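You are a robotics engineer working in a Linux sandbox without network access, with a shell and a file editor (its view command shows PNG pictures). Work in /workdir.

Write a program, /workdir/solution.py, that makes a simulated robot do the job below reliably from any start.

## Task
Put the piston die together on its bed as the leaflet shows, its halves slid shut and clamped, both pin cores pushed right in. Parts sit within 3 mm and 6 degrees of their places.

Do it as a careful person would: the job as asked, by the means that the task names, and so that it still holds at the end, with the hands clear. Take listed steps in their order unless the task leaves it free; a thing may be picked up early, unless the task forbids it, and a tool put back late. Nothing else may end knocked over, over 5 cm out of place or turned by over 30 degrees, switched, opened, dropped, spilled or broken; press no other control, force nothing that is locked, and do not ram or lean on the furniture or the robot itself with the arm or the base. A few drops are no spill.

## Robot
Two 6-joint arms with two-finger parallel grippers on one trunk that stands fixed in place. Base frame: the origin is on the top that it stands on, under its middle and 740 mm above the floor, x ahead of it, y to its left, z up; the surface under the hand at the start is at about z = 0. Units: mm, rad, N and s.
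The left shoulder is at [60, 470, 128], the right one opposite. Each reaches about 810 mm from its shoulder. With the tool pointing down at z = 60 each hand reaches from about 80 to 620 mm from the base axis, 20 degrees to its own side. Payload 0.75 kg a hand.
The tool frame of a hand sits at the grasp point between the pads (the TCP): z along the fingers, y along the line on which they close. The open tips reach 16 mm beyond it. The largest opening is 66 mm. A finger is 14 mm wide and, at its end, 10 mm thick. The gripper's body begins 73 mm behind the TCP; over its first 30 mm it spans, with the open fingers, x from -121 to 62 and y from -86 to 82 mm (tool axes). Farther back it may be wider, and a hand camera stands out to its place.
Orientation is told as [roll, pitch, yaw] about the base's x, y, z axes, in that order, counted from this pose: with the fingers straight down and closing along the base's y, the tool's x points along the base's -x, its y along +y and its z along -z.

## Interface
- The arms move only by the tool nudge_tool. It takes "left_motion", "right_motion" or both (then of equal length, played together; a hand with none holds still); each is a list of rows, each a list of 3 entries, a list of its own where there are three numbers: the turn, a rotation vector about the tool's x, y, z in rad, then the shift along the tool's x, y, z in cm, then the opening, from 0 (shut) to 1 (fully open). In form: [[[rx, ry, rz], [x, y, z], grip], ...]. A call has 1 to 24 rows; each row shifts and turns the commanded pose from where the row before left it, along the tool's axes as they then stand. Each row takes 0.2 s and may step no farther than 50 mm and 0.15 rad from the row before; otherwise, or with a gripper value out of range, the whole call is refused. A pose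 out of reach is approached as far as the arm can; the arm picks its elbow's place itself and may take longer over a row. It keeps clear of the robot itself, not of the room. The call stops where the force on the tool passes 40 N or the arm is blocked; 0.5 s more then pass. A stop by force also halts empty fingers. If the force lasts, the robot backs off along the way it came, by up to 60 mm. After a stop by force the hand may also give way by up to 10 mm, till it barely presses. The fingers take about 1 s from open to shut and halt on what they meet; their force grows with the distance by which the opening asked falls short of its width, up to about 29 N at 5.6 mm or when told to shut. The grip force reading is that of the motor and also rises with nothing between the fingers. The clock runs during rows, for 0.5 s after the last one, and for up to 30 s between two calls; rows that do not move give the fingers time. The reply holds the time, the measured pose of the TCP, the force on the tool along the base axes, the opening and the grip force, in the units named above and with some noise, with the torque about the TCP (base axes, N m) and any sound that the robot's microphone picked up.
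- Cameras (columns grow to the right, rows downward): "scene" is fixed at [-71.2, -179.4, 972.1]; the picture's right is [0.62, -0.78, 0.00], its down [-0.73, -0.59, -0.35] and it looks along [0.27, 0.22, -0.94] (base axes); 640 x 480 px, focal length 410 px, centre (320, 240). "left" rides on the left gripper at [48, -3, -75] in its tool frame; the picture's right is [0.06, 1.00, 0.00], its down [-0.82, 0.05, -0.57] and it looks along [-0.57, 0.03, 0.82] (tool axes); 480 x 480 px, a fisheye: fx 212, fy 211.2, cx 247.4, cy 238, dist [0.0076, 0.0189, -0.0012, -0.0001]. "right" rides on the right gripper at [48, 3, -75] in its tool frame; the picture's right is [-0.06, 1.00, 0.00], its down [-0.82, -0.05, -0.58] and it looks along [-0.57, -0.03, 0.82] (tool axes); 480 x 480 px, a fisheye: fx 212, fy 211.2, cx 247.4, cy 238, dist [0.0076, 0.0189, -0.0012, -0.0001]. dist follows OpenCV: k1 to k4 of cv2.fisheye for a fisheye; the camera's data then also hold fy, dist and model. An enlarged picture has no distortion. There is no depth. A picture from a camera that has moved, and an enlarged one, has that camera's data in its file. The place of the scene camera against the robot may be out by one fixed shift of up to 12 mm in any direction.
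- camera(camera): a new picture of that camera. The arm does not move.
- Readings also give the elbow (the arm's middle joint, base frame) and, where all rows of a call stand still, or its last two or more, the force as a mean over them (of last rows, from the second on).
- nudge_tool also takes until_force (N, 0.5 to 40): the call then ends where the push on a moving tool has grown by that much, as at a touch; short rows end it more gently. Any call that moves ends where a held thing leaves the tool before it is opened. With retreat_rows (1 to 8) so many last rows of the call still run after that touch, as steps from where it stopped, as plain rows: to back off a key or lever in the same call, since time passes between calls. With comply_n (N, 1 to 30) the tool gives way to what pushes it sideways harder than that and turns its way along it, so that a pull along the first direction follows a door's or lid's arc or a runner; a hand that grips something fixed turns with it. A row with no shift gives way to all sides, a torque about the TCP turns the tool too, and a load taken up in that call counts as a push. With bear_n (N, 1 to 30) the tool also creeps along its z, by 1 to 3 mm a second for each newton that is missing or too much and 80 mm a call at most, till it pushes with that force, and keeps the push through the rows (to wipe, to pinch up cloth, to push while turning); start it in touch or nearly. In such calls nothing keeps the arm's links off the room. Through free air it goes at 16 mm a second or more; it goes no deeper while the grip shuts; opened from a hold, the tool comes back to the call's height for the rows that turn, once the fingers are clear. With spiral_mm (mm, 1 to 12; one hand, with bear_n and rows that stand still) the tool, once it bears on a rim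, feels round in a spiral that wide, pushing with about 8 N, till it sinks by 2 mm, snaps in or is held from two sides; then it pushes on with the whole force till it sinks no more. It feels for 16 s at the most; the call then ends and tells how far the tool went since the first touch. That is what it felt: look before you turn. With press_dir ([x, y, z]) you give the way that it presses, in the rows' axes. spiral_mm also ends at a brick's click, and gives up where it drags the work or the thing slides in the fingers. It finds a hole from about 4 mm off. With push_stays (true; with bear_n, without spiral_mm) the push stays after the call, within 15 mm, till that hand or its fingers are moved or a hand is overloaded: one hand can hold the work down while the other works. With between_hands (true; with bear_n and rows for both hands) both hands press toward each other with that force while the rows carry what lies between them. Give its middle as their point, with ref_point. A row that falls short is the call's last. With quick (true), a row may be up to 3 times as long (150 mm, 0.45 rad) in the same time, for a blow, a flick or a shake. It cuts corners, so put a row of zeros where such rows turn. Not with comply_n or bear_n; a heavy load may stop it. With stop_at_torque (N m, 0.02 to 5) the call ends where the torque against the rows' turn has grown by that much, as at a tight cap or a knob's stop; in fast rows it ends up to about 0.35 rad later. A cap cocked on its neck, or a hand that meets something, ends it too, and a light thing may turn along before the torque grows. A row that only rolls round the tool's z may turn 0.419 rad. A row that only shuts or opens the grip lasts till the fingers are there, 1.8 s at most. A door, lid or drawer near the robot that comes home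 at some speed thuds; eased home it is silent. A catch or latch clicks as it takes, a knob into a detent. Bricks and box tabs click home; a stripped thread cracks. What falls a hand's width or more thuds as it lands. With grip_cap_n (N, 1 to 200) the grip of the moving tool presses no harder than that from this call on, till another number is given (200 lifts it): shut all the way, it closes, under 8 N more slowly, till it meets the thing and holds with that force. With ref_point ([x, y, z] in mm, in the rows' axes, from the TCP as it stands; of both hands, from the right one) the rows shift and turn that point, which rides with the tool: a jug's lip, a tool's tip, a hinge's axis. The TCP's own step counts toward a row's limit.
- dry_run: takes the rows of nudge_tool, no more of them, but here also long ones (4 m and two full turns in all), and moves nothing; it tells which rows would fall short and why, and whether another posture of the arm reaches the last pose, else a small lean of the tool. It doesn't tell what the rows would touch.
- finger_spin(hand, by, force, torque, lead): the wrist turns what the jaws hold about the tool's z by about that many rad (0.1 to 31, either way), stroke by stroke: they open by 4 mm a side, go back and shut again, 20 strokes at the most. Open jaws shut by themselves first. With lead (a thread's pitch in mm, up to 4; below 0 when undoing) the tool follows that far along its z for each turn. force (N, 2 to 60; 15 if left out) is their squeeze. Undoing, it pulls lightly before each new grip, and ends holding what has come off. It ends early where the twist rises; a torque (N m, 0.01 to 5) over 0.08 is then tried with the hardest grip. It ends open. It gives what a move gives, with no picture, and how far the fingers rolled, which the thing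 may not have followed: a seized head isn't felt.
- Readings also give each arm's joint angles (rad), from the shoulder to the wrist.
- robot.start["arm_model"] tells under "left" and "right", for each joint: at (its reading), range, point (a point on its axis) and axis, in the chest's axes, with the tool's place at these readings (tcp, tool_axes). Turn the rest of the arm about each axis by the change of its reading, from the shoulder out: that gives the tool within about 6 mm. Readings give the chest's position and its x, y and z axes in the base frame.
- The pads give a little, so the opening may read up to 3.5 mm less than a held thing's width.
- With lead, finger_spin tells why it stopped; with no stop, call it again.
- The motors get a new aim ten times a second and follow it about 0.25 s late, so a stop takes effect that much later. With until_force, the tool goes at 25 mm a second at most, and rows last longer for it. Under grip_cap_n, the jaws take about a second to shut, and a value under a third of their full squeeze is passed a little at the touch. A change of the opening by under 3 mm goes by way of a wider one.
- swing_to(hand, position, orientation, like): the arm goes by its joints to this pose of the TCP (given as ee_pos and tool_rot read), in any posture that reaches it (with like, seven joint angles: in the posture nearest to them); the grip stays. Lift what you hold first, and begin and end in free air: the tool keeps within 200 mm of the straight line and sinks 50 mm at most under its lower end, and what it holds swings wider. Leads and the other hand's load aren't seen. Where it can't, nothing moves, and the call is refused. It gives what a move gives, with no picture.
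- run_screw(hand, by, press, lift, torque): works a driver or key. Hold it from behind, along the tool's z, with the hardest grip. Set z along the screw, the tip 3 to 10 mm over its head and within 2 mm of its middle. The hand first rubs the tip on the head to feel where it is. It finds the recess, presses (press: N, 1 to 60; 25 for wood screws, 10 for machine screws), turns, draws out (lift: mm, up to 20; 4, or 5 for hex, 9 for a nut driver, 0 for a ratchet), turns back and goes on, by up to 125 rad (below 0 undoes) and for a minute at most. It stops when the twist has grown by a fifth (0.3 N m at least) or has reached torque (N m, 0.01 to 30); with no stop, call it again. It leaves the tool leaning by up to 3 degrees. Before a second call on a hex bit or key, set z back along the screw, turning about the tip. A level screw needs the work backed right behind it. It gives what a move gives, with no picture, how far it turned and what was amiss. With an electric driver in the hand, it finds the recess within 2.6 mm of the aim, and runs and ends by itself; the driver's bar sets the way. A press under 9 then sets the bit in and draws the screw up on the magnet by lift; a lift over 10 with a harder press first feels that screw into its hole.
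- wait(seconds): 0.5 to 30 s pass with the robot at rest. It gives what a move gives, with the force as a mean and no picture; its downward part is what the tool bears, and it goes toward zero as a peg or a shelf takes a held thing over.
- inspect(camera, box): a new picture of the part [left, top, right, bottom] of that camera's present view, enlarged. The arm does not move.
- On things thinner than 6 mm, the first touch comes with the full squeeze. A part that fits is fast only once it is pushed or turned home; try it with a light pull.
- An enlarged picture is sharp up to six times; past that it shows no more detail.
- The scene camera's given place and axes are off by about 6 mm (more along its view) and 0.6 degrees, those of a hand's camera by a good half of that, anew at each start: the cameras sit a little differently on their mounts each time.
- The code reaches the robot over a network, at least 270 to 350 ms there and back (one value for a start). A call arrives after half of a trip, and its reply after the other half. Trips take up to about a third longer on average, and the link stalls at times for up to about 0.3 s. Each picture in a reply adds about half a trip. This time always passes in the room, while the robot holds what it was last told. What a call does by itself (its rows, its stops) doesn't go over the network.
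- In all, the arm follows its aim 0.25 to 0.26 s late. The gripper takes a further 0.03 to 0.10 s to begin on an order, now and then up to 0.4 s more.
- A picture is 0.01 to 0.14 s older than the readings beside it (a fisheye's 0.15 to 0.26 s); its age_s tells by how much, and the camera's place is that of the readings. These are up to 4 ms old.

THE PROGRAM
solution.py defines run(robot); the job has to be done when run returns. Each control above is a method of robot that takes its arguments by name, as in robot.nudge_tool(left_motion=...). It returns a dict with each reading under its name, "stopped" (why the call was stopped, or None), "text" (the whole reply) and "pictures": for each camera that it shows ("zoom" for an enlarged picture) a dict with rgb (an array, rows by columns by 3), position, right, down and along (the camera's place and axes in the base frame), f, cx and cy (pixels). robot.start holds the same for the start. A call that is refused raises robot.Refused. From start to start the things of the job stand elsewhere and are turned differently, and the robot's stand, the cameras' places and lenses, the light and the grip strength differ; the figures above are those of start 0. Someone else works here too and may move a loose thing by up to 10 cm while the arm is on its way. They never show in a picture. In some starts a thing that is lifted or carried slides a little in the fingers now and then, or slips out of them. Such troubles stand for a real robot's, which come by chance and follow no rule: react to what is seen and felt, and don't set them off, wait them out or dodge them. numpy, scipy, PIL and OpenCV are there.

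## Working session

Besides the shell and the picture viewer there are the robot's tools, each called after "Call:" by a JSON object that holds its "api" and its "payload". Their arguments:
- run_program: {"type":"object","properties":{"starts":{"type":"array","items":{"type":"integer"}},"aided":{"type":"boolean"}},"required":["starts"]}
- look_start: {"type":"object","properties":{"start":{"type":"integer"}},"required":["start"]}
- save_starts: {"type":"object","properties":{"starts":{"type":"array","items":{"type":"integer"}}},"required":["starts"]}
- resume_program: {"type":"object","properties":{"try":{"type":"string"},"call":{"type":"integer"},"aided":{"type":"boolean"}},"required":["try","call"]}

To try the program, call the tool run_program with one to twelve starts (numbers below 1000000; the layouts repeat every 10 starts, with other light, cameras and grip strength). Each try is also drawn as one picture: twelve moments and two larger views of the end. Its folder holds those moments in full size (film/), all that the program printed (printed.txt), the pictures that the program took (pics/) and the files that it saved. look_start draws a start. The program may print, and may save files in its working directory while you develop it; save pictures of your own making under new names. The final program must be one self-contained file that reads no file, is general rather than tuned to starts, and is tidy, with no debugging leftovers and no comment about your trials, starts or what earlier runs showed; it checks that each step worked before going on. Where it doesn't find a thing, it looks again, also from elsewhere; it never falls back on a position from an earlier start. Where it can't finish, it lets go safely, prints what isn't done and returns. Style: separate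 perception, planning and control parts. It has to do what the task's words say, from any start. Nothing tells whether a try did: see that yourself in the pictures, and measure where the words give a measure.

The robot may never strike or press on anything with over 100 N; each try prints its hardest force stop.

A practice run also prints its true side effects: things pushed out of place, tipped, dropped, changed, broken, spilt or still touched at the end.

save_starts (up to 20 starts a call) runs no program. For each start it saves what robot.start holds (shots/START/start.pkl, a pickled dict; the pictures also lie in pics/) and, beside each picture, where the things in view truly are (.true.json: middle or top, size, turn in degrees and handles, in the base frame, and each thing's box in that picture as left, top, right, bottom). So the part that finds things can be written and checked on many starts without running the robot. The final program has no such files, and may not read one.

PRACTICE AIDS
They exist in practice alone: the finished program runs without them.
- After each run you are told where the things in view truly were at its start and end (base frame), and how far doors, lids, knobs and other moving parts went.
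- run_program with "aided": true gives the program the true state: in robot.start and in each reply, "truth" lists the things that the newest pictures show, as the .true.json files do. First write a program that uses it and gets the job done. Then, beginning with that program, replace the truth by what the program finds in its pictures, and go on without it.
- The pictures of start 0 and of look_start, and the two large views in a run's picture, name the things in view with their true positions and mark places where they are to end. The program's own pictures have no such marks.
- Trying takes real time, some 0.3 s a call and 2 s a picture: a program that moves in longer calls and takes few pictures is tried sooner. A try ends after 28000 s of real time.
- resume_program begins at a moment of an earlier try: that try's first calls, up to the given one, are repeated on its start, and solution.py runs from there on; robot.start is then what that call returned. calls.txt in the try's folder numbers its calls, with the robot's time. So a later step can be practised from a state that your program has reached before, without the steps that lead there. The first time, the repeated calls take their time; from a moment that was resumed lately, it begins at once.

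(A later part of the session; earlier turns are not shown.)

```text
  [347] line 6.60 [0.31 0.01 0.  ] 0.81
  [348] feed 15.43 [0.63 0.11 0.  ] [ 0.6  0.9 -0.3]
  [349] feed 4.79 [ 0.91 -0.22  0.  ] [-0.1  0.2 -2. ]
  [350] feed 0.57 [0.83 0.82 0.  ] [-0.7 -0.5 11.4]
    judge [0.76 0.78]
  [352] done [1.53 0.37 0.74] 0.66
== 14 pouring cup at call 352 t=763 wall=891 cpu=107
  [353] grasp right 2.91 0.01 [ 0. -1.  0.] [ 0.03 -1.   -0.  ]
  [358] at grasp [-0.45 -0.2   0.64]
  [360] look failed
  [366] line 7.38 [0.14 0.75 0.  ] 0.36
  [367] feed 4.35 [0.04 0.53 0.  ] [-0.2  1.6  1.6]
  [368] feed 0.11 [0.05 0.7  0.  ] [-0.3 -1.4 13.8]
    judge [0.84 0.88]
  [370] done [-0.11  0.21  0.92] 0.13
== 15 feeder sleeve at call 370 t=802 wall=940 cpu=113
  [371] grasp right 6.62 0.12 [ 0.25  0.97 -0.  ] [ 0.86  0.51 -0.02]
  [377] at grasp [1.17 0.91 0.01]
  [379] look failed
  [385] line 6.34 [1.03 0.43 0.  ] 0.26
  [387] line 4.82 [0.52 0.15 0.  ] 0.31
  [388] feed 11.52 [-0.02  0.66 -0.  ] [ 0.2 -1.   7. ]
  [389] feed 10.88 [-0.31  0.72 -0.01] [-2.1 -5.2 17.1]
  [390] fed 11.03 [-0.23  0.27 -0.  ]
  [394] line 8.86 [-0.33  1.46 -0.01] 1.42
  [396] line 1.80 [-0.73  0.16 -0.  ] 0.15
  [397] feed 13.27 [-0.66  0.43 -0.  ] [2.7 4.7 0.5]
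  [398] feed 12.15 [-0.56  0.72 -0.  ] [1.4 5.3 0.5]
  [399] feed 11.41 [-0.29  0.55 -0.  ] [1.2 3.1 5.5]
  [400] feed 10.53 [-0.52  0.74 -0.  ] [-3.5 -9.9 21.3]
  [401] fed 7.19 [-0.09  0.73 -0.01]
  [405] line 8.06 [ 0.13  0.89 -0.01] 0.99
  [407] line 5.50 [-0.19  0.88 -0.01] 1.25
  [409] line 3.95 [-0.33  0.25 -0.  ] 1.65
  [410] feed 11.35 [-0.32  0.4  -0.  ] [1.7 5.3 1.5]
  [411] feed 10.27 [-0.26  0.7  -0.  ] [1.3 2.5 1.9]
  [412] feed -0.74 [-0.36  0.52 -0.  ] [-1.4 -2.3  7.4]
  [413] feed -0.75 [-0.38  0.6  -0.  ] [-1.8 -3.  10.1]
    judge [0.91 0.72]
  [415] done [-0.29 -0.12 -0.45] 0.31
end 910.2 1101.9723105430603 {'swing_to': 0.9, 'nudge_tool': 503.4, 'camera': 60.3, 'dry_run': 19.9, 'inspect': 188.1}

start 58: the program ran to its end; ended at 965 s after 441 calls; force stops 0; side effects: none; picture: runs/031_start58/film.png
truly, at the start (base frame, mm): side core middle [275.0, 321.0, 28.0], turned 90.0 degrees; side core middle [275.0, 219.0, 28.0], turned -90.0 degrees; wedge core middle [275.0, 270.0, 28.0], turned -90.0 degrees; left die half middle [294.0, 112.0, 24.0], turned -114.0 degrees; die clamp middle [153.0, 97.0, 17.0], turned -103.0 degrees; pin core middle [170.0, 236.0, 15.0], turned 0.0 degrees; dowel middle [206.0, -435.0, 19.0], turned -90.0 degrees; right die half middle [307.0, -226.0, 24.0], turned -85.0 degrees; die clamp middle [66.0, 196.0, 17.0], turned -78.0 degrees; pin core middle [170.0, -336.0, 15.0], turned 180.0 degrees; dowel middle [254.0, -435.0, 19.0], turned -90.0 degrees; ring insert middle [54.0, 287.0, 5.0], turned -64.0 degrees; crown die middle [268.0, -312.0, 12.0], turned -89.0 degrees; feeder sleeve middle [116.0, -161.0, 18.0], turned -113.0 degrees; foam filter middle [-1.0, -204.0, 9.0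], turned -109.0 degrees; pouring cup middle [159.0, -253.0, 20.0], turned -99.0 degrees
truly, at the end (base frame, mm): side core middle [210.0, -38.0, 35.0], turned 90.0 degrees; side core middle [210.0, -62.0, 35.0], turned -90.0 degrees; wedge core middle [210.0, -50.0, 35.0], turned -90.0 degrees; left die half middle [197.0, -27.0, 46.0], turned -91.0 degrees; die clamp middle [262.0, -50.0, 67.0], turned -91.0 degrees; pin core middle [210.0, -9.0, 42.0], turned 173.0 degrees; dowel middle [239.0, -76.0, 75.0], turned 106.0 degrees; right die half middle [197.0, -72.0, 46.0], turned -91.0 degrees; die clamp middle [134.0, -49.0, 67.0], turned 89.0 degrees; pin core middle [210.0, -91.0, 42.0], turned 5.0 degrees; dowel middle [240.0, -23.0, 75.0], turned 60.0 degrees; ring insert middle [210.0, -49.0, 65.0], turned 90.0 degrees; crown die middle [215.0, -49.0, 82.0], turned -91.0 degrees; feeder sleeve middle [211.0, -48.0, 98.0], turned -131.0 degrees; foam filter middle [160.0, -49.0, 69.0], turned 30.0 degrees; pouring cup middle [161.0, -48.0, 90.0], turned -97.0 degrees
-2.2 15.4]
    judge [0.86 0.56]
  [340] done [ 0.05 -0.22  0.27] 0.19
== 12 foam filter at call 340 t=744 wall=842 cpu=96
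  [341] grasp right 9.13 0.00 [ 0.88  0.48 -0.  ] [-0.97  0.23  0.  ]
  [346] at grasp [-0.6  -0.64  0.  ]
  [348] look failed
  [348] held True  [ 0.09  0.15 -0.09] [ 0.56 -2.08 -0.67] 22.9
  [353] held True  [-0.04 -0.15 -0.18] [-0.33  1.39 -0.06] 22.9
  [355] held True  [ 0.2   0.05 -0.15] [ 0.07 -1.17  0.04] 22.9
  [355] line 7.96 [0.8  0.99 0.  ] 1.17
  [357] line 5.45 [ 1.9   0.19 -0.  ] 0.34
  [359] line 2.78 [ 0.67 -1.17  0.  ] 0.26
  [361] line 1.91 [-0.05 -0.55  0.  ] 0.19
  [362] feed 6.33 [-0.51  0.32  0.  ] [ 0.9 -0.2  2.3]
  [363] feed 0.01 [-1.17  0.8   0.  ] [ 0.1 -0.2 14.2]
    judge [0.96 0.7 ]
  [365] done [0.8  0.02 1.67] 1.75
== 13 crown die at call 365 t=798 wall=913 cpu=104
  [366] grasp right 2.94 0.21 [-1.   -0.05 -0.  ] [-1.   -0.03 -0.  ]
  [371] at grasp [ 0.17 -0.92  1.13]
  [373] look failed
  [379] line 8.73 [1.08 0.83 0.  ] 0.52
  [381] line 5.13 [0.85 0.07 0.  ] 0.52
  [383] line 1.81 [-0.92 -0.35  0.  ] 0.48
  [385] line 0.76 [ 0.68 -0.23  0.  ] 0.51
  [386] feed 13.17 [-0.46  0.82  0.  ] [ 0.   2.2 -1.3]
  [387] feed 2.17 [0.68 1.33 0.  ] [-0.8 -0.9 -1.3]
  [388] feed 0.06 [0.2  1.48 0.  ] [-0.6 -2.7 13.1]
    judge [0.74 0.77]
  [390] done [ 0.75  1.37 -0.43] 0.91
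== 14 pouring cup at call 390 t=849 wall=984 cpu=114
  [391] grasp right 2.92 0.13 [-1.    0.02 -0.  ] [-1.   -0.03 -0.  ]
  [396] at grasp [-0.85  1.47 -0.39]
  [397] at grasp [0.21 0.05 0.66]
  [405] line 7.41 [0.07 1.79 0.  ] 0.21
  [407] line 4.63 [0.66 0.73 0.  ] 0.32
  [409] line 3.32 [ 1.81 -0.53  0.  ] 0.51
  [411] line 2.49 [-1.1  -0.13  0.  ] 0.38
  [413] line 1.87 [-1.11 -0.14  0.  ] 0.38
  [415] line 0.74 [ 0.2 -0.7  0. ] 0.28
  [416] feed 2.85 [ 0.35 -0.13  0.  ] [-0.3  0.7  1.6]
  [417] feed 0.74 [0.45 0.74 0.  ] [-0.9 -1.4 14.5]
    judge [0.88 0.7 ]
  [419] done [-0.61  0.75  1.08] 0.71
== 15 feeder sleeve at call 419 t=904 wall=1056 cpu=126
  [420] grasp right 3.71 0.19 [0.65 0.76 0.  ] [ 0.85  0.53 -0.01]
  [426] at grasp [ 0.5   1.2  -0.11]
  [433] line 5.24 [ 0.07  0.3  -0.  ] 0.04
  [434] feed 9.96 [-0.77 -0.63  0.01] [ 0.3 -0.4  1.9]
  [435] feed 1.15 [-0.67 -0.54  0.01] [-0.2 -0.7  0.9]
  [436] feed -0.60 [-0.26  0.02  0.  ] [-0.5  0.1 11.6]
    judge [0.96 0.72]
  [438] done [-0.1  -0.   -0.52] 0.18
end 964.4 1113.1080272197723 {'swing_to': 1.1, 'nudge_tool': 499.2, 'camera': 67.6, 'dry_run': 21.7, 'inspect': 184.3}

start 59: the program ran to its end; ended at 872 s after 388 calls; force stops 0; side effects: none; picture: runs/031_start59/film.png
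truly, at the start (base frame, mm): side core middle [275.0, 371.0, 28.0], turned 90.0 degrees; side core middle [275.0, 269.0, 28.0], turned -90.0 degrees; wedge core middle [275.0, 320.0, 28.0], turned -90.0 degrees; left die half middle [181.0, 186.0, 24.0], turned -81.0 degrees; die clamp middle [11.0, 130.0, 17.0], turned -71.0 degrees; pin core middle [170.0, 286.0, 15.0], turned 0.0 degrees; dowel middle [206.0, -385.0, 19.0], turned -90.0 degrees; right die half middle [211.0, -169.0, 24.0], turned -81.0 degrees; die clamp middle [89.0, 276.0, 17.0], turned -67.0 degrees; pin core middle [170.0, -286.0, 15.0], turned 180.0 degrees; dowel middle [254.0, -385.0, 19.0], turned -90.0 degrees; ring insert middle [14.0, 276.0, 5.0], turned -119.0 degrees; crown die middle [316.0, -291.0, 12.0], turned -115.0 degrees; feeder sleeve middle [70.0, -37.0, 18.0], turned -101.0 degrees; foam filter middle [75.0, -228.0, 9.0], turned -90.0 degrees; pouring cup middle [11.0, -238.0, 20.0], turned -77.0 degrees
truly, at the end (base frame, mm): side core middle [210.0, 12.0, 35.0], turned 90.0 degrees; side core middle [210.0, -12.0, 35.0], turned -90.0 degrees; wedge core middle [210.0, 0.0, 35.0], turned 90.0 degrees; left die half middle [197.0, 22.0, 46.0], turned -90.0 degrees; die clamp middle [262.0, 0.0, 67.0], turned 90.0 degrees; pin core middle [211.0, 41.0, 42.0], turned 98.0 degrees; dowel middle [239.0, -26.0, 75.0], turned 45.0 degrees; right die half middle [197.0, -22.0, 46.0], turned -90.0 degrees; die clamp middle [135.0, 0.0, 67.0], turned 89.0 degrees; pin core middle [210.0, -40.0, 42.0], turned 5.0 degrees; dowel middle [239.0, 26.0, 75.0], turned -16.0 degrees; ring insert middle [210.0, 0.0, 65.0], turned 109.0 degrees; crown die middle [215.0, 1.0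, 82.0], turned -90.0 degrees; feeder sleeve middle [211.0, 0.0, 98.0], turned -124.0 degrees; pouring cup middle [161.0, 1.0, 90.0], turned 30.0 degrees; leaflet middle [504.0, 91.0, 133.0], turned -97.0 degrees

  [293] feed 0.84 [-0.08  0.73  0.  ] [-0.6 -1.9 13. ]
    judge [0.85 0.53]
  [295] done [0.32 0.07 0.96] 0.21
== 12 foam filter at call 295 t=639 wall=765 cpu=88
  [296] grasp right 9.16 0.01 [ 0.87  0.5  -0.  ] [-0.89  0.46 -0.  ]
  [301] at grasp [-0.31 -0.56 -0.12]
  [303] look failed
  [303] held True  [ 0.44  0.02 -0.93] [-0.15 -2.59  0.8 ] 23.1
  [308] held True  [ 0.   -0.03 -0.19] [0.07 1.39 0.05] 23.1
  [310] held True  [ 0.17  0.02 -0.14] [-0.03 -1.27 -0.02] 23.1
  [310] line 7.31 [ 0.15 -0.45  0.  ] 1.30
  [311] feed 8.11 [-0.34 -0.28  0.  ] [0.8 0.8 1.1]
  [312] feed 4.70 [-0.37  0.15  0.  ] [-0.3  0.2  2.2]
  [313] feed 1.79 [-0.67  0.09  0.  ] [-1.  -2.7 13.9]
  [314] feed 1.78 [-0.64  0.16  0.  ] [-0.9 -0.4 16.1]
  [315] fed 1.55 [-0.1   0.67  0.  ]
    judge [0.97 0.74]
  [317] done [ 0.46 -0.12  1.63] 1.17
== 13 crown die at call 317 t=687 wall=825 cpu=94
  [318] grasp right 2.91 0.03 [-0.92  0.38  0.  ] [-1.   -0.04  0.  ]
  [323] at grasp [-0.84  0.65 -0.4 ]
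  [325] look failed
  [331] line 4.26 [-1.15 -0.67  0.  ] 0.31
  [333] line 3.35 [-1.39 -0.81  0.  ] 0.25
  [335] line 2.80 [-0.91 -0.71 -0.  ] 0.20
  [337] line 1.92 [-0.74 -0.73  0.  ] 0.22
  [339] line -0.59 [0.17 1.16 0.  ] 0.53
  [341] line -0.97 [-0.02 -0.09  0.  ] 0.25
  [342] feed 14.72 [ 0.15 -0.49  0.  ] [-0.5  0.2 -2.4]
  [343] feed 6.51 [ 0.46 -0.35  0.  ] [ 0.4  0.8 -1.3]
  [344] feed -0.32 [-0.12  0.07 -0.  ] [-1.9 -3.7  3. ]
    judge [0.73 0.81]
  [346] done [ 0.75  0.17 -0.1 ] 0.70
== 14 pouring cup at call 346 t=743 wall=911 cpu=107
  [347] grasp right 2.92 0.07 [ 0.87  0.5  -0.  ] [-0.74  0.68  0.  ]
  [354] at grasp [ 0.39 -0.6   0.24]
  [356] look failed
  [363] line 6.37 [ 0.28 -0.02  0.  ] 0.15
  [364] feed 2.64 [ 0.2  -0.02  0.  ] [0.9 0.  1.2]
  [365] feed 0.61 [0.21 0.83 0.  ] [ 0.2 -2.1 13.5]
    judge [0.86 0.66]
  [367] done [ 0.55 -0.5   0.83] 0.36
== 15 feeder sleeve at call 367 t=799 wall=973 cpu=114
  [368] grasp right 25.59 49.14 [ 0.38 -0.53 -0.76] [ 0.02 -0.65 -0.76]
  [374] at grasp [-1.08 -1.07 -0.05]
  [376] held True  [-0.07 -0.09 -0.37] [ 2.34 -0.91  1.9 ] 25.3
  [381] line 6.96 [ 0.41  0.43 -0.  ] 1.00
  [382] feed 11.99 [-0.78  0.79 -0.01] [ 0.1 -0.1  1.9]
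  [383] feed 3.13 [-0.42  1.29 -0.02] [0.6 0.2 2.2]
  [384] feed -0.08 [ 0.05  1.78 -0.02] [ 1.4 -2.1  6.4]
    judge [0.85 0.8 ]
  [386] done [-0.03  0.37 -0.35] 1.34
end 872.1 1083.2697949409485 {'swing_to': 0.9, 'nudge_tool': 459.1, 'camera': 59.1, 'dry_run': 27.7, 'inspect': 162.6}

start 60: the program ran to its end; ended at 962 s after 407 calls; force stops 0; side effects: none; picture: runs/031_start60/film.png
truly, at the start (base frame, mm): side core middle [275.0, 421.0, 28.0], turned 90.0 degrees; side core middle [275.0, 319.0, 28.0], turned -90.0 degrees; wedge core middle [275.0, 370.0, 28.0], turned -90.0 degrees; left die half middle [235.0, 186.0, 24.0], turned -103.0 degrees; die clamp middle [69.0, 140.0, 17.0], turned -73.0 degrees; pin core middle [170.0, 336.0, 15.0], turned 0.0 degrees; dowel middle [206.0, -335.0, 19.0], turned -90.0 degrees; right die half middle [268.0, -101.0, 24.0], turned -106.0 degrees; die clamp middle [108.0, 283.0, 17.0], turned -94.0 degrees; pin core middle [170.0, -236.0, 15.0], turned 180.0 degrees; dowel middle [254.0, -335.0, 19.0], turned -90.0 degrees; ring insert middle [32.0, 334.0, 5.0], turned -81.0 degrees; crown die middle [368.0, -226.0, 12.0], turned -96.0 degrees; feeder sleeve middle [9.0, -105.0, 18.0], turned -66.0 degrees; foam filter middle [8.0, -162.0, 9.0], turned -98.0 degrees; pouring cup middle [41.0, -274.0, 20.0], turned -121.0 degrees
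truly, at the end (base frame, mm): side core middle [210.0, 62.0, 35.0], turned 90.0 degrees; side core middle [210.0, 38.0, 35.0], turned -90.0 degrees; wedge core middle [210.0, 50.0, 35.0], turned 90.0 degrees; left die half middle [197.0, 73.0, 46.0], turned -90.0 degrees; die clamp middle [262.0, 51.0, 67.0], turned -90.0 degrees; pin core middle [210.0, 91.0, 42.0], turned 174.0 degrees; dowel middle [239.0, 25.0, 75.0], turned 170.0 degrees; right die half middle [197.0, 28.0, 46.0], turned -90.0 degrees; die clamp middle [134.0, 50.0, 67.0], turned 90.0 degrees; pin core middle [210.0, 10.0, 42.0], turned 5.0 degrees; dowel middle [239.0, 77.0, 75.0], turned -15.0 degrees; ring insert middle [210.0, 51.0, 65.0], turned -60.0 degrees; crown die middle [215.0, 52.0, 82.0], turned -90.0 degrees; feeder sleeve middle [211.0, 52.0, 98.0], turned -170.0 degrees; foam filter middle [161.0, 51.0, 69.0], turned -99.0 degrees; pouring cup middle [160.0, 51.0, 90.0], turned -39.0 degrees
[1.6 3.7 5.1]
  [315] feed 5.79 [ 0.17 -0.01  0.  ] [1.6 3.5 1.1]
  [316] feed 0.93 [0.56 0.15 0.  ] [1.2 2.4 8.3]
    judge [0.81 0.52]
  [318] done [ 0.04 -0.08  0.46] 0.33
== 12 foam filter at call 318 t=739 wall=844 cpu=104
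  [319] grasp right 9.43 0.00 [-1. -0. -0.] [-1.   -0.04  0.  ]
  [325] at grasp [ 0.02 -0.79  0.6 ]
  [327] look failed
  [327] held True  [-0.18  0.11 -0.04] [ 0.27  0.06 -1.56] 22.8
  [331] held True  [0.58 0.08 1.17] [ 0.04 -1.48 -0.08] 22.8
  [333] line 5.76 [0.71 0.17 0.  ] 0.33
  [334] feed 5.11 [-0.7  -0.06  0.  ] [0.7 0.6 0.6]
  [335] feed 1.90 [-0.66  0.92  0.  ] [ 0.3  0.7 14.5]
  [336] feed 1.88 [-0.65  0.92  0.  ] [-0.5 -0.7 10.2]
  [337] held True  [ 0.28 -0.05 -0.55] [0.06 0.08 0.08] 22.8
  [337] fed 2.77 [-0.85  0.7   0.  ]
    judge [0.95 0.68]
  [339] done [-0.21  0.42  2.57] 1.02
== 13 crown die at call 339 t=787 wall=899 cpu=111
  [340] grasp right 6.38 0.01 [-0.2   0.98 -0.  ] [-0.3   0.95  0.  ]
  [345] at grasp [-1.11 -0.77  0.95]
  [347] look failed
  [353] line 9.70 [1.04 0.3  0.  ] 0.69
  [355] line 5.12 [0.59 0.66 0.  ] 0.76
  [357] line 0.41 [ 0.47 -0.19  0.  ] 0.49
  [358] feed 12.94 [ 0.62 -0.06  0.  ] [ 0.7  4.9 -2.1]
  [359] feed 4.90 [0.54 0.66 0.  ] [ 0.6  2.1 -2.1]
  [360] feed 0.56 [0.93 1.91 0.  ] [0.6 4.9 5.3]
    judge [0.72 0.81]
  [362] done [1.04 1.1  0.78] 0.22
== 14 pouring cup at call 362 t=837 wall=964 cpu=120
  [363] grasp right 4.29 0.02 [0.87 0.49 0.  ] [-0.3   0.95  0.  ]
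  [369] at grasp [-0.38 -0.86 -0.33]
  [371] look failed
  [371] held True  [0.2  0.06 0.12] [ 0.09 -0.04  1.22] 40.8
  [378] line 13.17 [2.05 0.88 0.  ] 0.84
  [380] line 2.72 [0.19 0.34 0.  ] 0.65
  [381] feed 4.23 [0.16 0.35 0.  ] [0.9 5.7 0.9]
  [382] feed 0.89 [0.24 1.39 0.  ] [0.9 6.4 6.7]
    judge [0.84 0.77]
  [384] done [0.8  0.33 1.06] 0.14
== 15 feeder sleeve at call 384 t=896 wall=1031 cpu=129
  [385] grasp right 6.67 10.04 [-0.49  0.86  0.17] [0.94 0.3  0.16]
  [390] at grasp [-1.01 -0.68  0.6 ]
  [392] look failed
  [392] held True  [0.3  0.01 0.21] [-0.03 -0.1  -1.32] 25.0
  [399] line 8.45 [ 0.02  0.22 -0.  ] 0.98
  [400] feed 13.68 [-0.01  0.38 -0.  ] [ 1.2  5.9 -1.1]
  [401] feed 9.76 [-0.24 -0.13  0.  ] [1.4 6.3 1.4]
  [402] feed 0.78 [-0.29  0.27  0.  ] [0.7 6.2 0.9]
  [403] feed -0.10 [-0.09  0.59 -0.  ] [0.  3.  4.3]
    judge [0.93 0.69]
  [405] done [-0.34 -0.26 -0.25] 0.40
end 962.1 1105.4786355495453 {'swing_to': 1.0, 'nudge_tool': 487.3, 'camera': 69.8, 'dry_run': 25.2, 'inspect': 161.5}

start 67: the program ran to its end; ended at 953 s after 442 calls; force stops 0; side effects: none; picture: runs/031_start67/film.png
truly, at the start (base frame, mm): side core middle [275.0, 321.0, 28.0], turned 90.0 degrees; side core middle [275.0, 219.0, 28.0], turned -90.0 degrees; wedge core middle [275.0, 270.0, 28.0], turned -90.0 degrees; left die half middle [324.0, 134.0, 24.0], turned -102.0 degrees; die clamp middle [34.0, 119.0, 17.0], turned -114.0 degrees; pin core middle [170.0, 236.0, 15.0], turned 0.0 degrees; dowel middle [206.0, -435.0, 19.0], turned -90.0 degrees; right die half middle [338.0, -133.0, 24.0], turned -129.0 degrees; die clamp middle [142.0, 152.0, 17.0], turned -88.0 degrees; pin core middle [170.0, -336.0, 15.0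], turned 180.0 degrees; dowel middle [254.0, -435.0, 19.0], turned -90.0 degrees; ring insert middle [44.0, 246.0, 5.0], turned -100.0 degrees; crown die middle [358.0, -320.0, 12.0], turned -61.0 degrees; feeder sleeve middle [-13.0, -93.0, 18.0], turned -66.0 degrees; foam filter middle [140.0, -176.0, 9.0], turned -122.0 degrees; pouring cup middle [12.0, -313.0, 20.0], turned -96.0 degrees
truly, at the end (base frame, mm): side core middle [210.0, -38.0, 35.0], turned 90.0 degrees; side core middle [210.0, -62.0, 35.0], turned -90.0 degrees; wedge core middle [210.0, -50.0, 35.0], turned 90.0 degrees; left die half middle [197.0, -27.0, 46.0], turned -90.0 degrees; die clamp middle [134.0, -49.0, 67.0], turned 90.0 degrees; pin core middle [210.0, -9.0, 42.0], turned 173.0 degrees; dowel middle [239.0, -75.0, 75.0], turned 103.0 degrees; right die half middle [197.0, -72.0, 46.0], turned -90.0 degrees; die clamp middle [261.0, -50.0, 67.0], turned -90.0 degrees; pin core middle [210.0, -92.0, 42.0], turned 6.0 degrees; dowel middle [240.0, -23.0, 75.0], turned -3.0 degrees; ring insert middle [210.0, -50.0, 65.0], turned 124.0 degrees; crown die middle [215.0, -48.0, 82.0], turned -91.0 degrees; feeder sleeve middle [211.0, -48.0, 98.0], turned -110.0 degrees; foam filter middle [160.0, -49.0, 69.0], turned -22.0 degrees; pouring cup middle [161.0, -48.0, 90.0], turned -96.0 degrees
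0.51  0.  ] [-0.7 -1.6 12.6]
  [351] fed 9.94 [-0.46  0.4   0.  ]
  [355] line 6.08 [ 0.32 -0.4   0.  ] 0.49
  [356] feed 9.53 [-0.21  0.37  0.  ] [1.6 2.7 4.5]
  [357] feed 9.41 [-0.22  0.27  0.  ] [-0.1  1.3  4.3]
  [358] feed 7.91 [-0.24  0.92  0.  ] [0.3 1.1 2.3]
  [359] feed 1.50 [-0.19  0.59  0.  ] [-2.4 -7.7  5. ]
  [360] feed 1.42 [-0.35  0.76  0.  ] [-2.1 -9.3 10.4]
  [361] held True  [ 0.16 -0.05 -0.12] [ 0.08 -1.28  0.03] 22.5
  [361] fed 1.69 [-0.07  0.38  0.  ]
    judge [0.93 0.66]
  [363] done [0.38 0.26 2.22] 0.97
== 13 crown die at call 363 t=778 wall=942 cpu=108
  [364] grasp right 2.92 0.05 [ 0.51 -0.86  0.  ] [ 0.02 -1.   -0.  ]
  [370] at grasp [-0.05 -0.41 -0.11]
  [372] look failed
  [378] line 6.51 [0.41 0.01 0.  ] 0.50
  [379] feed 14.78 [0.17 0.14 0.  ] [ 0.5 -0.6 -1. ]
  [380] feed 5.20 [0.24 0.35 0.  ] [ 0.   0.  -1.3]
  [381] feed 0.45 [0.4  0.92 0.  ] [-0.2  0.1 10.8]
    judge [0.7  0.82]
  [383] done [0.93 0.95 0.61] 0.94
== 14 pouring cup at call 383 t=823 wall=994 cpu=115
  [384] grasp right 2.91 0.01 [-0.01 -1.    0.  ] [ 0.02 -1.    0.  ]
  [389] at grasp [ 0.6   1.08 -1.18]
  [391] look failed
  [391] held True  [ 0.03  0.   -0.01] [-0.27 -0.07 -1.17] 40.8
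  [397] line 5.40 [-0.75  0.44  0.  ] 0.12
  [399] line 3.93 [-0.12 -0.53  0.  ] 0.15
  [400] feed 4.19 [0.7  0.66 0.  ] [0.4 0.9 1.5]
  [401] feed 0.36 [0.81 1.12 0.  ] [-0.2 -1.2 12.8]
    judge [0.85 0.89]
  [403] done [0.4  0.78 0.96] 0.15
== 15 feeder sleeve at call 403 t=863 wall=1050 cpu=123
  [404] grasp right 7.60 0.09 [0.26 0.97 0.  ] [ 0.86  0.5  -0.02]
  [410] at grasp [-0.86  1.02  0.26]
  [412] look failed
  [418] line 9.42 [1.05 0.89 0.  ] 0.33
  [420] line 4.59 [ 1.76 -0.56  0.01] 0.37
  [422] line 0.65 [ 0.84 -0.31  0.  ] 0.07
  [424] line 0.29 [ 0.4  -0.46  0.  ] 0.02
  [425] feed 11.86 [ 0.31  0.28 -0.  ] [ 0.6 -0.9  8.2]
  [426] feed 11.01 [-0.27  0.49 -0.  ] [-2.2 -6.4 14.9]
  [427] fed 10.96 [-0.21  0.31 -0.  ]
  [431] line 8.12 [ 0.48 -0.18  0.  ] 0.72
  [432] feed 13.50 [ 0.84  0.81 -0.  ] [1.1 4.4 0.2]
  [433] feed 12.17 [ 0.46  0.91 -0.  ] [1.8 3.4 2.1]
  [434] feed 11.34 [-0.04  0.59 -0.  ] [0.7 3.9 4.6]
  [435] feed 9.33 [-0.2   0.87 -0.  ] [0.7 0.5 1.7]
  [436] feed -0.94 [-0.23 -0.08  0.  ] [-2.4 -3.1 -0.7]
  [437] feed -0.94 [ 0.01  0.94 -0.  ] [-4.4 -9.4  3.2]
    judge [0.95 0.74]
  [439] done [ 0.07 -0.1  -0.38] 0.24
end 952.4 1157.5485005378723 {'swing_to': 0.9, 'nudge_tool': 534.6, 'camera': 58.2, 'dry_run': 20.3, 'inspect': 184.2}
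```

```bash
cd /workdir; ls; wc -l src/*.py; cat build.sh; cat dev/opts.py; ls runs | tail -15; df -h . | tail -1
```

```text
build.sh
dev
pics
runs
shots
solution.py
src
start0
tmp
   246 src/10_geometry.py
   186 src/20_models.py
   122 src/25_kin.py
   297 src/30_vision.py
   246 src/35_find.py
   217 src/40_eye.py
   250 src/45_plan.py
   170 src/50_control.py
   318 src/60_skills.py
   200 src/70_job.py
  2252 total
#!/bin/bash
# build.sh [dev files...] : concatenates src into solution.py, then any dev tail
cd /workdir; : > solution.py
for f in src/*.py; do cat $f >> solution.py; printf '\n\n' >> solution.py; done
for f in "$@"; do cat $f >> solution.py; done
python - <<'P'
s=open('/workdir/solution.py').read().rstrip()+'\n'; open('/workdir/solution.py','w').write(s); compile(s,'solution.py','exec')
P
SKIP=(); GO_ON=False
import random as _r
GENTLY["foam filter"]=_r.SystemRandom().choice([20,20,200]); print('foam grip',GENTLY)
030_start44
030_start47
030_start48
031_start50
031_start51
031_start52
031_start53
031_start54
031_start55
031_start56
031_start57
031_start58
031_start59
031_start60
031_start67
/dev/vda        252G  4.0G   78G   5% /
```

```bash
cd /workdir; cat src/10_geometry.py src/20_models.py
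```

```text
import contextlib
import copy
import itertools
import math

import cv2
import numpy as np
from scipy.spatial.transform import Rotation


# =============================================================================================
# Geometry
# =============================================================================================

def turn(vector):
    return Rotation.from_rotvec(vector).as_matrix()


def turn_vector(matrix):
    return Rotation.from_matrix(matrix).as_rotvec()


def about_x(degrees):
    return turn([math.radians(degrees), 0.0, 0.0])


def about_y(degrees):
    return turn([0.0, math.radians(degrees), 0.0])


def about_z(degrees):
    return turn([0.0, 0.0, math.radians(degrees)])


def lever(arm):
    """How a step (shift, turn) of a body moves its point that lies so far from its origin."""
    return np.block([[np.eye(3), np.cross(arm, np.eye(3))], [np.zeros((3, 3)), np.eye(3)]])


def unit(vector):
    return vector / (np.linalg.norm(vector, axis=-1, keepdims=True) + 1e-12)


def pointed(R, direction, share=1.0):
    """The axes R, turned by a share of the shortest way that lays their z along a direction."""
    axis = np.cross(R[:, 2], direction)
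    return turn(share * unit(axis) * math.atan2(np.linalg.norm(axis), R[:, 2] @ direction)) @ R


def square(matrix):
    """The turn nearest to a matrix of rounded axes."""
    left, _, right = np.linalg.svd(matrix)
    return left @ right


def wrap(degrees, period=360.0):
    return (degrees + period / 2) % period - period / 2


class Pose:
    """A rigid placement: turn R, then shift t (mm)."""

    def __init__(self, t=(0, 0, 0), R=None):
        self.t = np.array(t, float)
        self.R = np.eye(3) if R is None else np.array(R, float)

    def __matmul__(self, other):
        return Pose(self.R @ other.t + self.t, self.R @ other.R)

    def __call__(self, points):
        return np.asarray(points, float) @ self.R.T + self.t

    @property
    def inverse(self):
        return Pose(-self.R.T @ self.t, self.R.T)

    @property
    def yaw(self):
        return math.degrees(math.atan2(self.R[1, 0] - self.R[0, 1], self.R[0, 0] + self.R[1, 1]))

    @property
    def tilt(self):
        return math.degrees(math.acos(np.clip(self.R[2, 2], -1, 1)))

    def shifted(self, by):
        return Pose(self.t + by, self.R)

    def stepped(self, step):
        """Shifted by step[:3] and turned about its own origin by step[3:], in the parent's axes."""
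        return Pose(self.t + step[:3], turn(step[3:]) @ self.R)

    def minus(self, other):
        """The step that leads from the other pose to this one."""
        return np.r_[self.t - other.t, turn_vector(self.R @ other.R.T)]

    def toward(self, other, share):
        return self.stepped(other.minus(self) * share)


UP = np.array([0.0, 0.0, 1.0])
MIRROR = Pose(R=np.diag([1.0, -1.0, 1.0]))


def placed(x=0.0, y=0.0, z=0.0, yaw=0.0):
    return Pose([x, y, z], about_z(yaw))


class Mesh:
    """A solid's flat faces. A face is (loops, material); its first loop runs anticlockwise seen
    from outside, and further loops are holes and run the other way."""

    def __init__(self, faces):
        index, points, fans, starts, normals, offsets, sides = {}, [], [], [], [], [], {}
        self.materials = np.array([material for _, material in faces])
        for number, (loops, _) in enumerate(faces):
            outer = np.asarray(loops[0], float)
            normal = unit(np.cross(outer - outer[0], np.roll(outer, -1, 0) - outer[0]).sum(0))
            normals.append(normal)
            offsets.append(normal @ outer.mean(0))
            starts.append(len(fans))
            for loop in loops:
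                ids = []
                for point in loop:
                    ids.append(index.setdefault(tuple(np.round(point, 4) + 0.0), len(points)))
                    if ids[-1] == len(points):
                        points.append(point)
                fans += [(ids[0], a, b) for a, b in zip(ids[1:], ids[2:])]
                for a, b in zip(ids, ids[1:] + ids[:1]):
                    sides.setdefault((min(a, b), max(a, b)), []).append(number)
        self.points = np.array(points, float)
        self.fans = np.array(fans)
        self.fan_face = np.repeat(np.arange(len(faces)), np.diff(starts + [len(fans)]))
        self.normals, self.offsets = np.array(normals), np.array(offsets)
        pairs = [(key, owners[i:i + 2]) for key, owners in sides.items()
                 for i in range(0, len(owners) - 1, 2)]
        self.edges = np.array([key for key, _ in pairs])
        self.edge_faces = np.array([owners for _, owners in pairs])
        bend = (self.normals[self.edge_faces[:, 0]] * self.normals[self.edge_faces[:, 1]]).sum(1)
        self.sharp = bend < math.cos(math.radians(32))
        self.low, self.high = self.points.min(0), self.points.max(0)
        self.centre = (self.low + self.high) / 2
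        self.radius = np.linalg.norm(self.points - self.centre, axis=1).max()

    def cast(self, eye, rays):
        """Distance to the first face along each unit ray from the eye, and that face's number."""
        depth, face = np.full(len(rays), np.inf), np.zeros(len(rays), int)
        away = self.centre - eye
        along = rays @ away
        near = np.flatnonzero(away @ away - along * np.abs(along) < self.radius ** 2
                              if away @ away > self.radius ** 2 else np.ones(len(rays), bool))
        height = self.normals @ eye - self.offsets
        keep = height[self.fan_face] > 1e-6
        if not len(near) or not keep.any():
            return depth, face
        a, b, c = (self.points[self.fans[keep, k]] - eye for k in range(3))
        walls = np.stack([np.cross(a, b), np.cross(b, c), np.cross(c, a)])
        sign = np.sign((walls[0] * c).sum(1))
        walls = (walls * sign[:, None]).astype(np.float32)
        faces, first = np.unique(self.fan_face[keep], return_index=True)
        for chunk in np.array_split(near, len(near) // 2000 + 1):
            d = rays[chunk].astype(np.float32).T
            inside = (walls[0] @ d >= 0) & (walls[1] @ d >= 0) & (walls[2] @ d >= 0)
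            hit = np.add.reduceat(inside * sign[:, None].astype(np.int8), first, axis=0) != 0
            which, ray = np.nonzero(hit)
            slope = (self.normals[faces[which]] * rays[chunk[ray]]).sum(1)
            distance = height[faces[which]] / np.maximum(-slope, 1e-9)
            order = np.argsort(-distance)
            depth[chunk[ray[order]]] = distance[order]
            face[chunk[ray[order]]] = faces[which[order]]
        return depth, face

    def surface(self, spacing):
        """Points all over the outside, about so far apart, and the material at each."""
        points, materials = [], []
        for axis in range(3):
            across = [k for k in range(3) if k != axis]
            steps = [np.arange(self.low[k] - 2.7, self.high[k] + 3, spacing) for k in across]
            targets = np.tile(self.centre, (len(steps[0]) * len(steps[1]), 1))
            targets[:, across] = np.stack(np.meshgrid(*steps), -1).reshape(-1, 2)
            for side in (-1, 1):
                eye = self.centre + side * 40 * self.radius * np.eye(3)[axis]
                rays = unit(targets - eye)
                depth, face = self.cast(eye, rays)
                met = np.isfinite(depth)
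                points.append(eye + rays[met] * depth[met, None])
                materials.append(self.materials[face[met]])
        return np.concatenate(points), np.concatenate(materials)


def rectangle(x0, x1, y0, y1):
    return np.array([[x0, y0], [x1, y0], [x1, y1], [x0, y1]], float)


def oblong(half_x, half_y, x=0.0, y=0.0):
    return rectangle(x - half_x, x + half_x, y - half_y, y + half_y)


def arc(radius, start, end, count, x=0.0, y=0.0):
    angles = np.radians(np.linspace(start, end, count))
    return np.c_[x + radius * np.cos(angles), y + radius * np.sin(angles)]


def circle(radius, x=0.0, y=0.0, count=24):
    return arc(radius, 0, 360, count + 1, x, y)[:-1]


def at_height(outline, z):
    return np.c_[outline, np.full(len(outline), float(z))]


def walls_between(rings, material):
    count = len(rings[0])
    return [([[low[i], low[(i + 1) % count], high[(i + 1) % count], high[i]]], material)
            for low, high in zip(rings, rings[1:]) for i in range(count)]


def solid(levels, material, holes=()):
    """Faces of a body whose anticlockwise outline passes through the levels (outline, z) from
    the bottom up. Each hole lists its levels from the top down."""
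    rings = [at_height(*level) for level in levels]
    faces = walls_between(rings, material)
    top, bottom = [rings[-1]], [rings[0][::-1]]
    for hole in holes:
        inner = [at_height(*level) for level in hole]
        faces += walls_between(inner, material)
        top.append(inner[0][::-1])
        if hole[-1][1] > levels[0][1]:
            faces.append(([inner[-1]], material))
        else:
            bottom.append(inner[-1])
    return faces + [(top, material), (bottom, material)]


def prism(outline, z0, z1, material, holes=()):
    return solid([(outline, z0), (outline, z1)], material, holes)


def turned(profile, material, bore=(), count=24, x=0.0, y=0.0):
    """A body of revolution: (radius, z) of the outside going up and of the bore going down."""
    outside, inside = ([(circle(r, x, y, count), z) for r, z in p] for p in (profile, bore))
    return solid(outside, material, [inside] if inside else [])


def moved(faces, pose):
    order = 1 if np.linalg.det(pose.R) > 0 else -1
    return [([pose(loop)[::order] for loop in loops], material) for loops, material in faces]
# =============================================================================================
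# Models: the shapes of the die's parts, of their racks and of the gripper (mm)
# =============================================================================================

TABLE, DARK, STEEL, BRASS, IRON, CREAM, RUST, RED, BLUE, PINK, CLAY, WHITE, BLACK = range(13)

BED_TOP, DISC_TOP, HALF_HEIGHT = 21.7, 26.7, 47.8
LYING = about_x(-90)


def bolts(xs, ys, low, high):
    return [face for x in xs for y in ys
            for face in turned([(5.0, low), (5.0, high)], STEEL, count=12, x=x, y=y)]


def sockets(apart, top, bottom):
    sizes = (13.05, 5.15), (9.9, 4.35, 0, apart), (9.9, 4.35, 0, -apart)
    return [[(oblong(*size), top), (oblong(*size), bottom)] for size in sizes]


def bed_faces():
    """The origin lies on the table under the die's axis; the halves slide along y."""
    return (prism(rectangle(-115, 90, -98.05, 98.05), 0, 10, DARK)
            + prism(rectangle(-90, 64.05, -98.05, 98.05), 10, BED_TOP, DARK)
            + prism(rectangle(-77.45, -69.65, -96.1, 96.1), BED_TOP, 29.85, BRASS)
            + prism(rectangle(44, 51.55, -96.1, 96.1), BED_TOP, 29.85, BRASS)
            + prism(circle(23.5, count=28), BED_TOP, DISC_TOP, STEEL,
                    sockets(12.75, DISC_TOP, BED_TOP + 0.5))
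            + bolts((-104.1, 79.3), (-87.3, 87.3), 10, 11))


def rack_faces(plate, bolt, block=None, holes=()):
    faces = prism(oblong(*plate), 0, 2.2, DARK) + bolts((-bolt[0], bolt[0]), (-bolt[1], bolt[1]), 2.2, 3.9)
    return faces + (prism(oblong(*block[:2]), 2.2, block[2], DARK, holes) if block else [])


def band(radius, y0, y1, count=4):
    """The outline of a disc's slice between two chords."""
    a0, a1 = np.degrees(np.arcsin([y0 / radius, y1 / radius]))
    return np.r_[arc(radius, a0, a1, count), arc(radius, 180 - a1, 180 - a0, count)]


def tenon(half_x, half_y, y=0.0):
    shaft = oblong(half_x, half_y, 0, y)
    return solid([(oblong(half_x - 1.6, half_y - 1.6, 0, y), -15), (shaft, -12.3), (shaft, 0)], STEEL)


def side_core_faces():
    """The origin lies on the die's axis, level with the shoulder above the tenon."""
    body, top = band(19, 6.25, 17.3, 5), band(16.6, 6.25, 15.5, 5)
    return solid([(body, 0), (body, 27.6), (top, 31.3)], CREAM) + tenon(9.4, 3.9, 12.75)


def wedge_faces():
    body, top = band(19.1, -5.9, 5.9, 3), band(16.75, -5.9, 5.9, 3)
    return solid([(body, 0), (body, 27.8), (top, 31.2)], RUST) + tenon(12.6, 4.7)


def half_faces():
    """The left half. The origin lies at its foot on the die's axis, with y out of the joint."""
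    def outline(bore, sprue):
        return np.r_[[[40, 0], [40, 36.05], [-12, 36.05], [-30.15, 16.9], [-66.2, 16.9], [-66.2, 0]],
                     arc(sprue, 180, 0, 9, -50), arc(bore, 180, 0, 13)]

    dowel_hole = [(circle(5.35, 29, 26, 14), z) for z in (HALF_HEIGHT, 39.0)]
    faces = prism(outline(24.1, 4.9), 0, 38.2, IRON) + solid(
        [(outline(26.65, 12.4), 38.2), (outline(26.65, 12.4), HALF_HEIGHT - 0.8),
         (outline(26.7, 13.7), HALF_HEIGHT)], IRON, [dowel_hole])
    for x0, x1 in ((-88.2, -66.2), (40, 62.2)):
        tab, top = rectangle(x0, x1, 0, 8), rectangle(x0, x1, 0, 6)
        faces += solid([(tab, 26.2), (tab, 44), (top, 45.95)], IRON)
    boss = turned([(11.4, 36.1), (11.4, 44)], IRON, [(8, 44), (8, 37)], 20)
    return faces + moved(boss, Pose([0, 0, 20.3], LYING))


def clamp_faces():
    faces = prism(oblong(7.95, 14.9), 18.8, 32.9, RED)
    foot, leg = rectangle(-7.95, 7.95, 10.6, 14.9), rectangle(-7.95, 7.95, 8.4, 14.9)
    for yaw in (0, 180):
        faces += moved(solid([(foot, 0), (leg, 3.8), (leg, 18.8)], RED), placed(yaw=yaw))
    return faces


def pin_faces():
    """The origin lies where the shank leaves the head, with z toward the head."""
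    return (turned([(4.6, -25.8), (5.7, -24.7), (5.7, 0)], STEEL, count=20)
            + turned([(10.8, 0.3), (10.8, 17), (10, 17.8)], BRASS))


def crown_faces():
    outline = np.r_[arc(31.05, 92, 268, 15), arc(10.3, -92, 0, 6, 29, -26), arc(10.3, 0, 92, 6, 29, 26)]
    holes = [[(circle(6.0, 29, y, 14), z) for z in (9.6, 0)] for y in (-26, 26)]
    return prism(outline, 0, 9.6, BLUE, holes) + turned(
        [(18.9, 9.6), (18.9, 23.7)], BLUE,
        [(14.4, 23.7), (13.7, 22.4), (13.7, 9.8), (8.4, 9.8), (8.4, 9.65)], 28)


def finger_faces(heel=-1.0, length=16.0):
    """In the tool's axes, with y counted from half of the opening."""
    root = np.array([[-24.8, 6.63], [20.3, 6.63], [19.9, 31.8], [-19.9, 31.8]])
    return solid([(root, length - 61), (rectangle(heel, 9.0, -0.3, 0.6), length)], BLACK)


def leaflet_faces():
    """The origin lies at the middle of the card's foot; it leans away along x."""
    return moved(prism(rectangle(0, 2, -210, 210), 0, 304, CREAM), Pose(R=about_y(28)))


FINGER = Mesh(finger_faces())
KNUCKLE = Mesh(prism(rectangle(-28, 27, 7, 50), -85, -42, BLACK))
PALM = Mesh(prism(rectangle(-121, 8, -86, 86), -103, -71, BLACK))
FINGERTIPS = np.array([3.5, 0.0, 17.7])
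PAD = FINGERTIPS - [0.0, 0.0, 2.5]
FULL_GAP = 66.0

SHAPES = {
    "leaflet": leaflet_faces(),
    "bed": bed_faces(),
    "core rack": rack_faces((32.1, 75.25), (24.1, 67.3), (17.85, 75.25, 19.5), sockets(52.1, 19.5, 11)),
    "pin rack": rack_faces((26.3, 32.4), (19.1, 25.1)),
    "dowel rack": rack_faces((52.4, 18.4), (44.2, 10.15), (37.1, 13.2, 13.4)),
    "side core": side_core_faces(),
    "wedge core": wedge_faces(),
    "left half": half_faces(),
    "right half": moved(half_faces(), MIRROR),
    "clamp": clamp_faces(),
    "pin core": pin_faces(),
    "dowel": turned([(3.8, 0), (4.95, 1.2), (4.95, 28.3), (3.9, 29.6)], STEEL, count=20),
    "ring insert": turned([(25.9, 0), (25.9, 9.9)], BLACK, [(21.3, 9.9), (21.3, 0)], 32),
    "foam filter": turned([(11.8, 0), (11.8, 16.2)], PINK),
    "crown die": crown_faces(),
    "pouring cup": turned([(16.1, 0), (16.1, 18), (20.7, 32), (21.2, 39.8)], CLAY,
                          [(17.95, 39.8), (12, 2)], 28),
    "feeder sleeve": turned([(13.05, 0), (13.05, 35.4)], WHITE, [(8, 35.4), (8, 0)], 28),
}

# What each rack holds, and where.
SEATS = {
    "core rack": [("side core", placed(0, 39.35, 19.7)), ("side core", placed(0, -39.35, 19.7, 180)),
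                  ("wedge core", placed(0, 0, 19.7))],
    "pin rack": [("pin core", Pose([0, 4, 14.8], LYING))],
    "dowel rack": [("dowel", placed(-24, 0, 3.8)), ("dowel", placed(24, 0, 3.8))],
}

# Each material's lightness, redness and yellowness against the table's, and how much they vary.
COLOURS = {
    TABLE: ((-0.08, 0.0, 0.0), (0.3, 0.05, 0.07)),
    DARK: ((-0.6, -0.10, -0.32), (0.5, 0.05, 0.07)),
    STEEL: ((0.05, -0.11, -0.28), (0.5, 0.06, 0.08)),
    BRASS: ((-0.1, 0.05, 0.32), (0.6, 0.12, 0.18)),
    IRON: ((-0.6, -0.05, -0.20), (0.6, 0.05, 0.08)),
    CREAM: ((0.15, -0.07, -0.18), (0.45, 0.08, 0.06)),
    RUST: ((-0.4, 0.34, 0.03), (0.5, 0.09, 0.09)),
    RED: ((-0.45, 0.67, -0.15), (0.6, 0.22, 0.14)),
    BLUE: ((-0.6, -0.18, -0.45), (0.7, 0.06, 0.07)),
    PINK: ((0.0, 0.19, -0.22), (0.5, 0.07, 0.08)),
    CLAY: ((-0.65, 0.22, 0.15), (0.7, 0.10, 0.11)),
    WHITE: ((0.15, -0.09, -0.22), (0.4, 0.06, 0.07)),
    BLACK: ((-0.8, -0.06, -0.22), (0.35, 0.05, 0.10)),
}

# How many times a thing repeats itself in a turn about its z (0: it is round).
REPEATS = {"wedge core": 2, "clamp": 2, "dowel rack": 2, "core rack": 2, "pin core": 0, "dowel": 0,
           "ring insert": 0, "foam filter": 0, "pouring cup": 0, "feeder sleeve": 0}

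# The other ways up in which a part may lie, the parts that can't stand, and those with like ends.
TOPPLED = {"side core": [about_x(90), LYING], "wedge core": [LYING], "clamp": [about_y(90), LYING],
           "pin core": [LYING, about_x(180)], "dowel": [LYING], "foam filter": [LYING],
           "pouring cup": [about_x(-81.8)], "feeder sleeve": [LYING]}
UNSTEADY = ("side core", "wedge core", "pin core")
REVERSIBLE = ("dowel", "foam filter", "feeder sleeve")


class Kind:
    """A sort of thing: its mesh, and points all over it as it looks when it is sought."""

    def __init__(self, name):
        self.name, self.mesh, self.repeats = name, Mesh(SHAPES[name]), REPEATS.get(name, 1)
        self.spacing = max(1.6, self.mesh.radius / 38)
        self.points, self.materials = self.mesh.surface(self.spacing)
        held = [face for part, seat in SEATS.get(name, []) for face in moved(SHAPES[part], seat)]
        self.whole = Mesh(SHAPES[name] + held) if held else self.mesh
        self.looks = self.whole.surface(self.spacing) if held else (self.points, self.materials)


KINDS = {name: Kind(name) for name in SHAPES}
```

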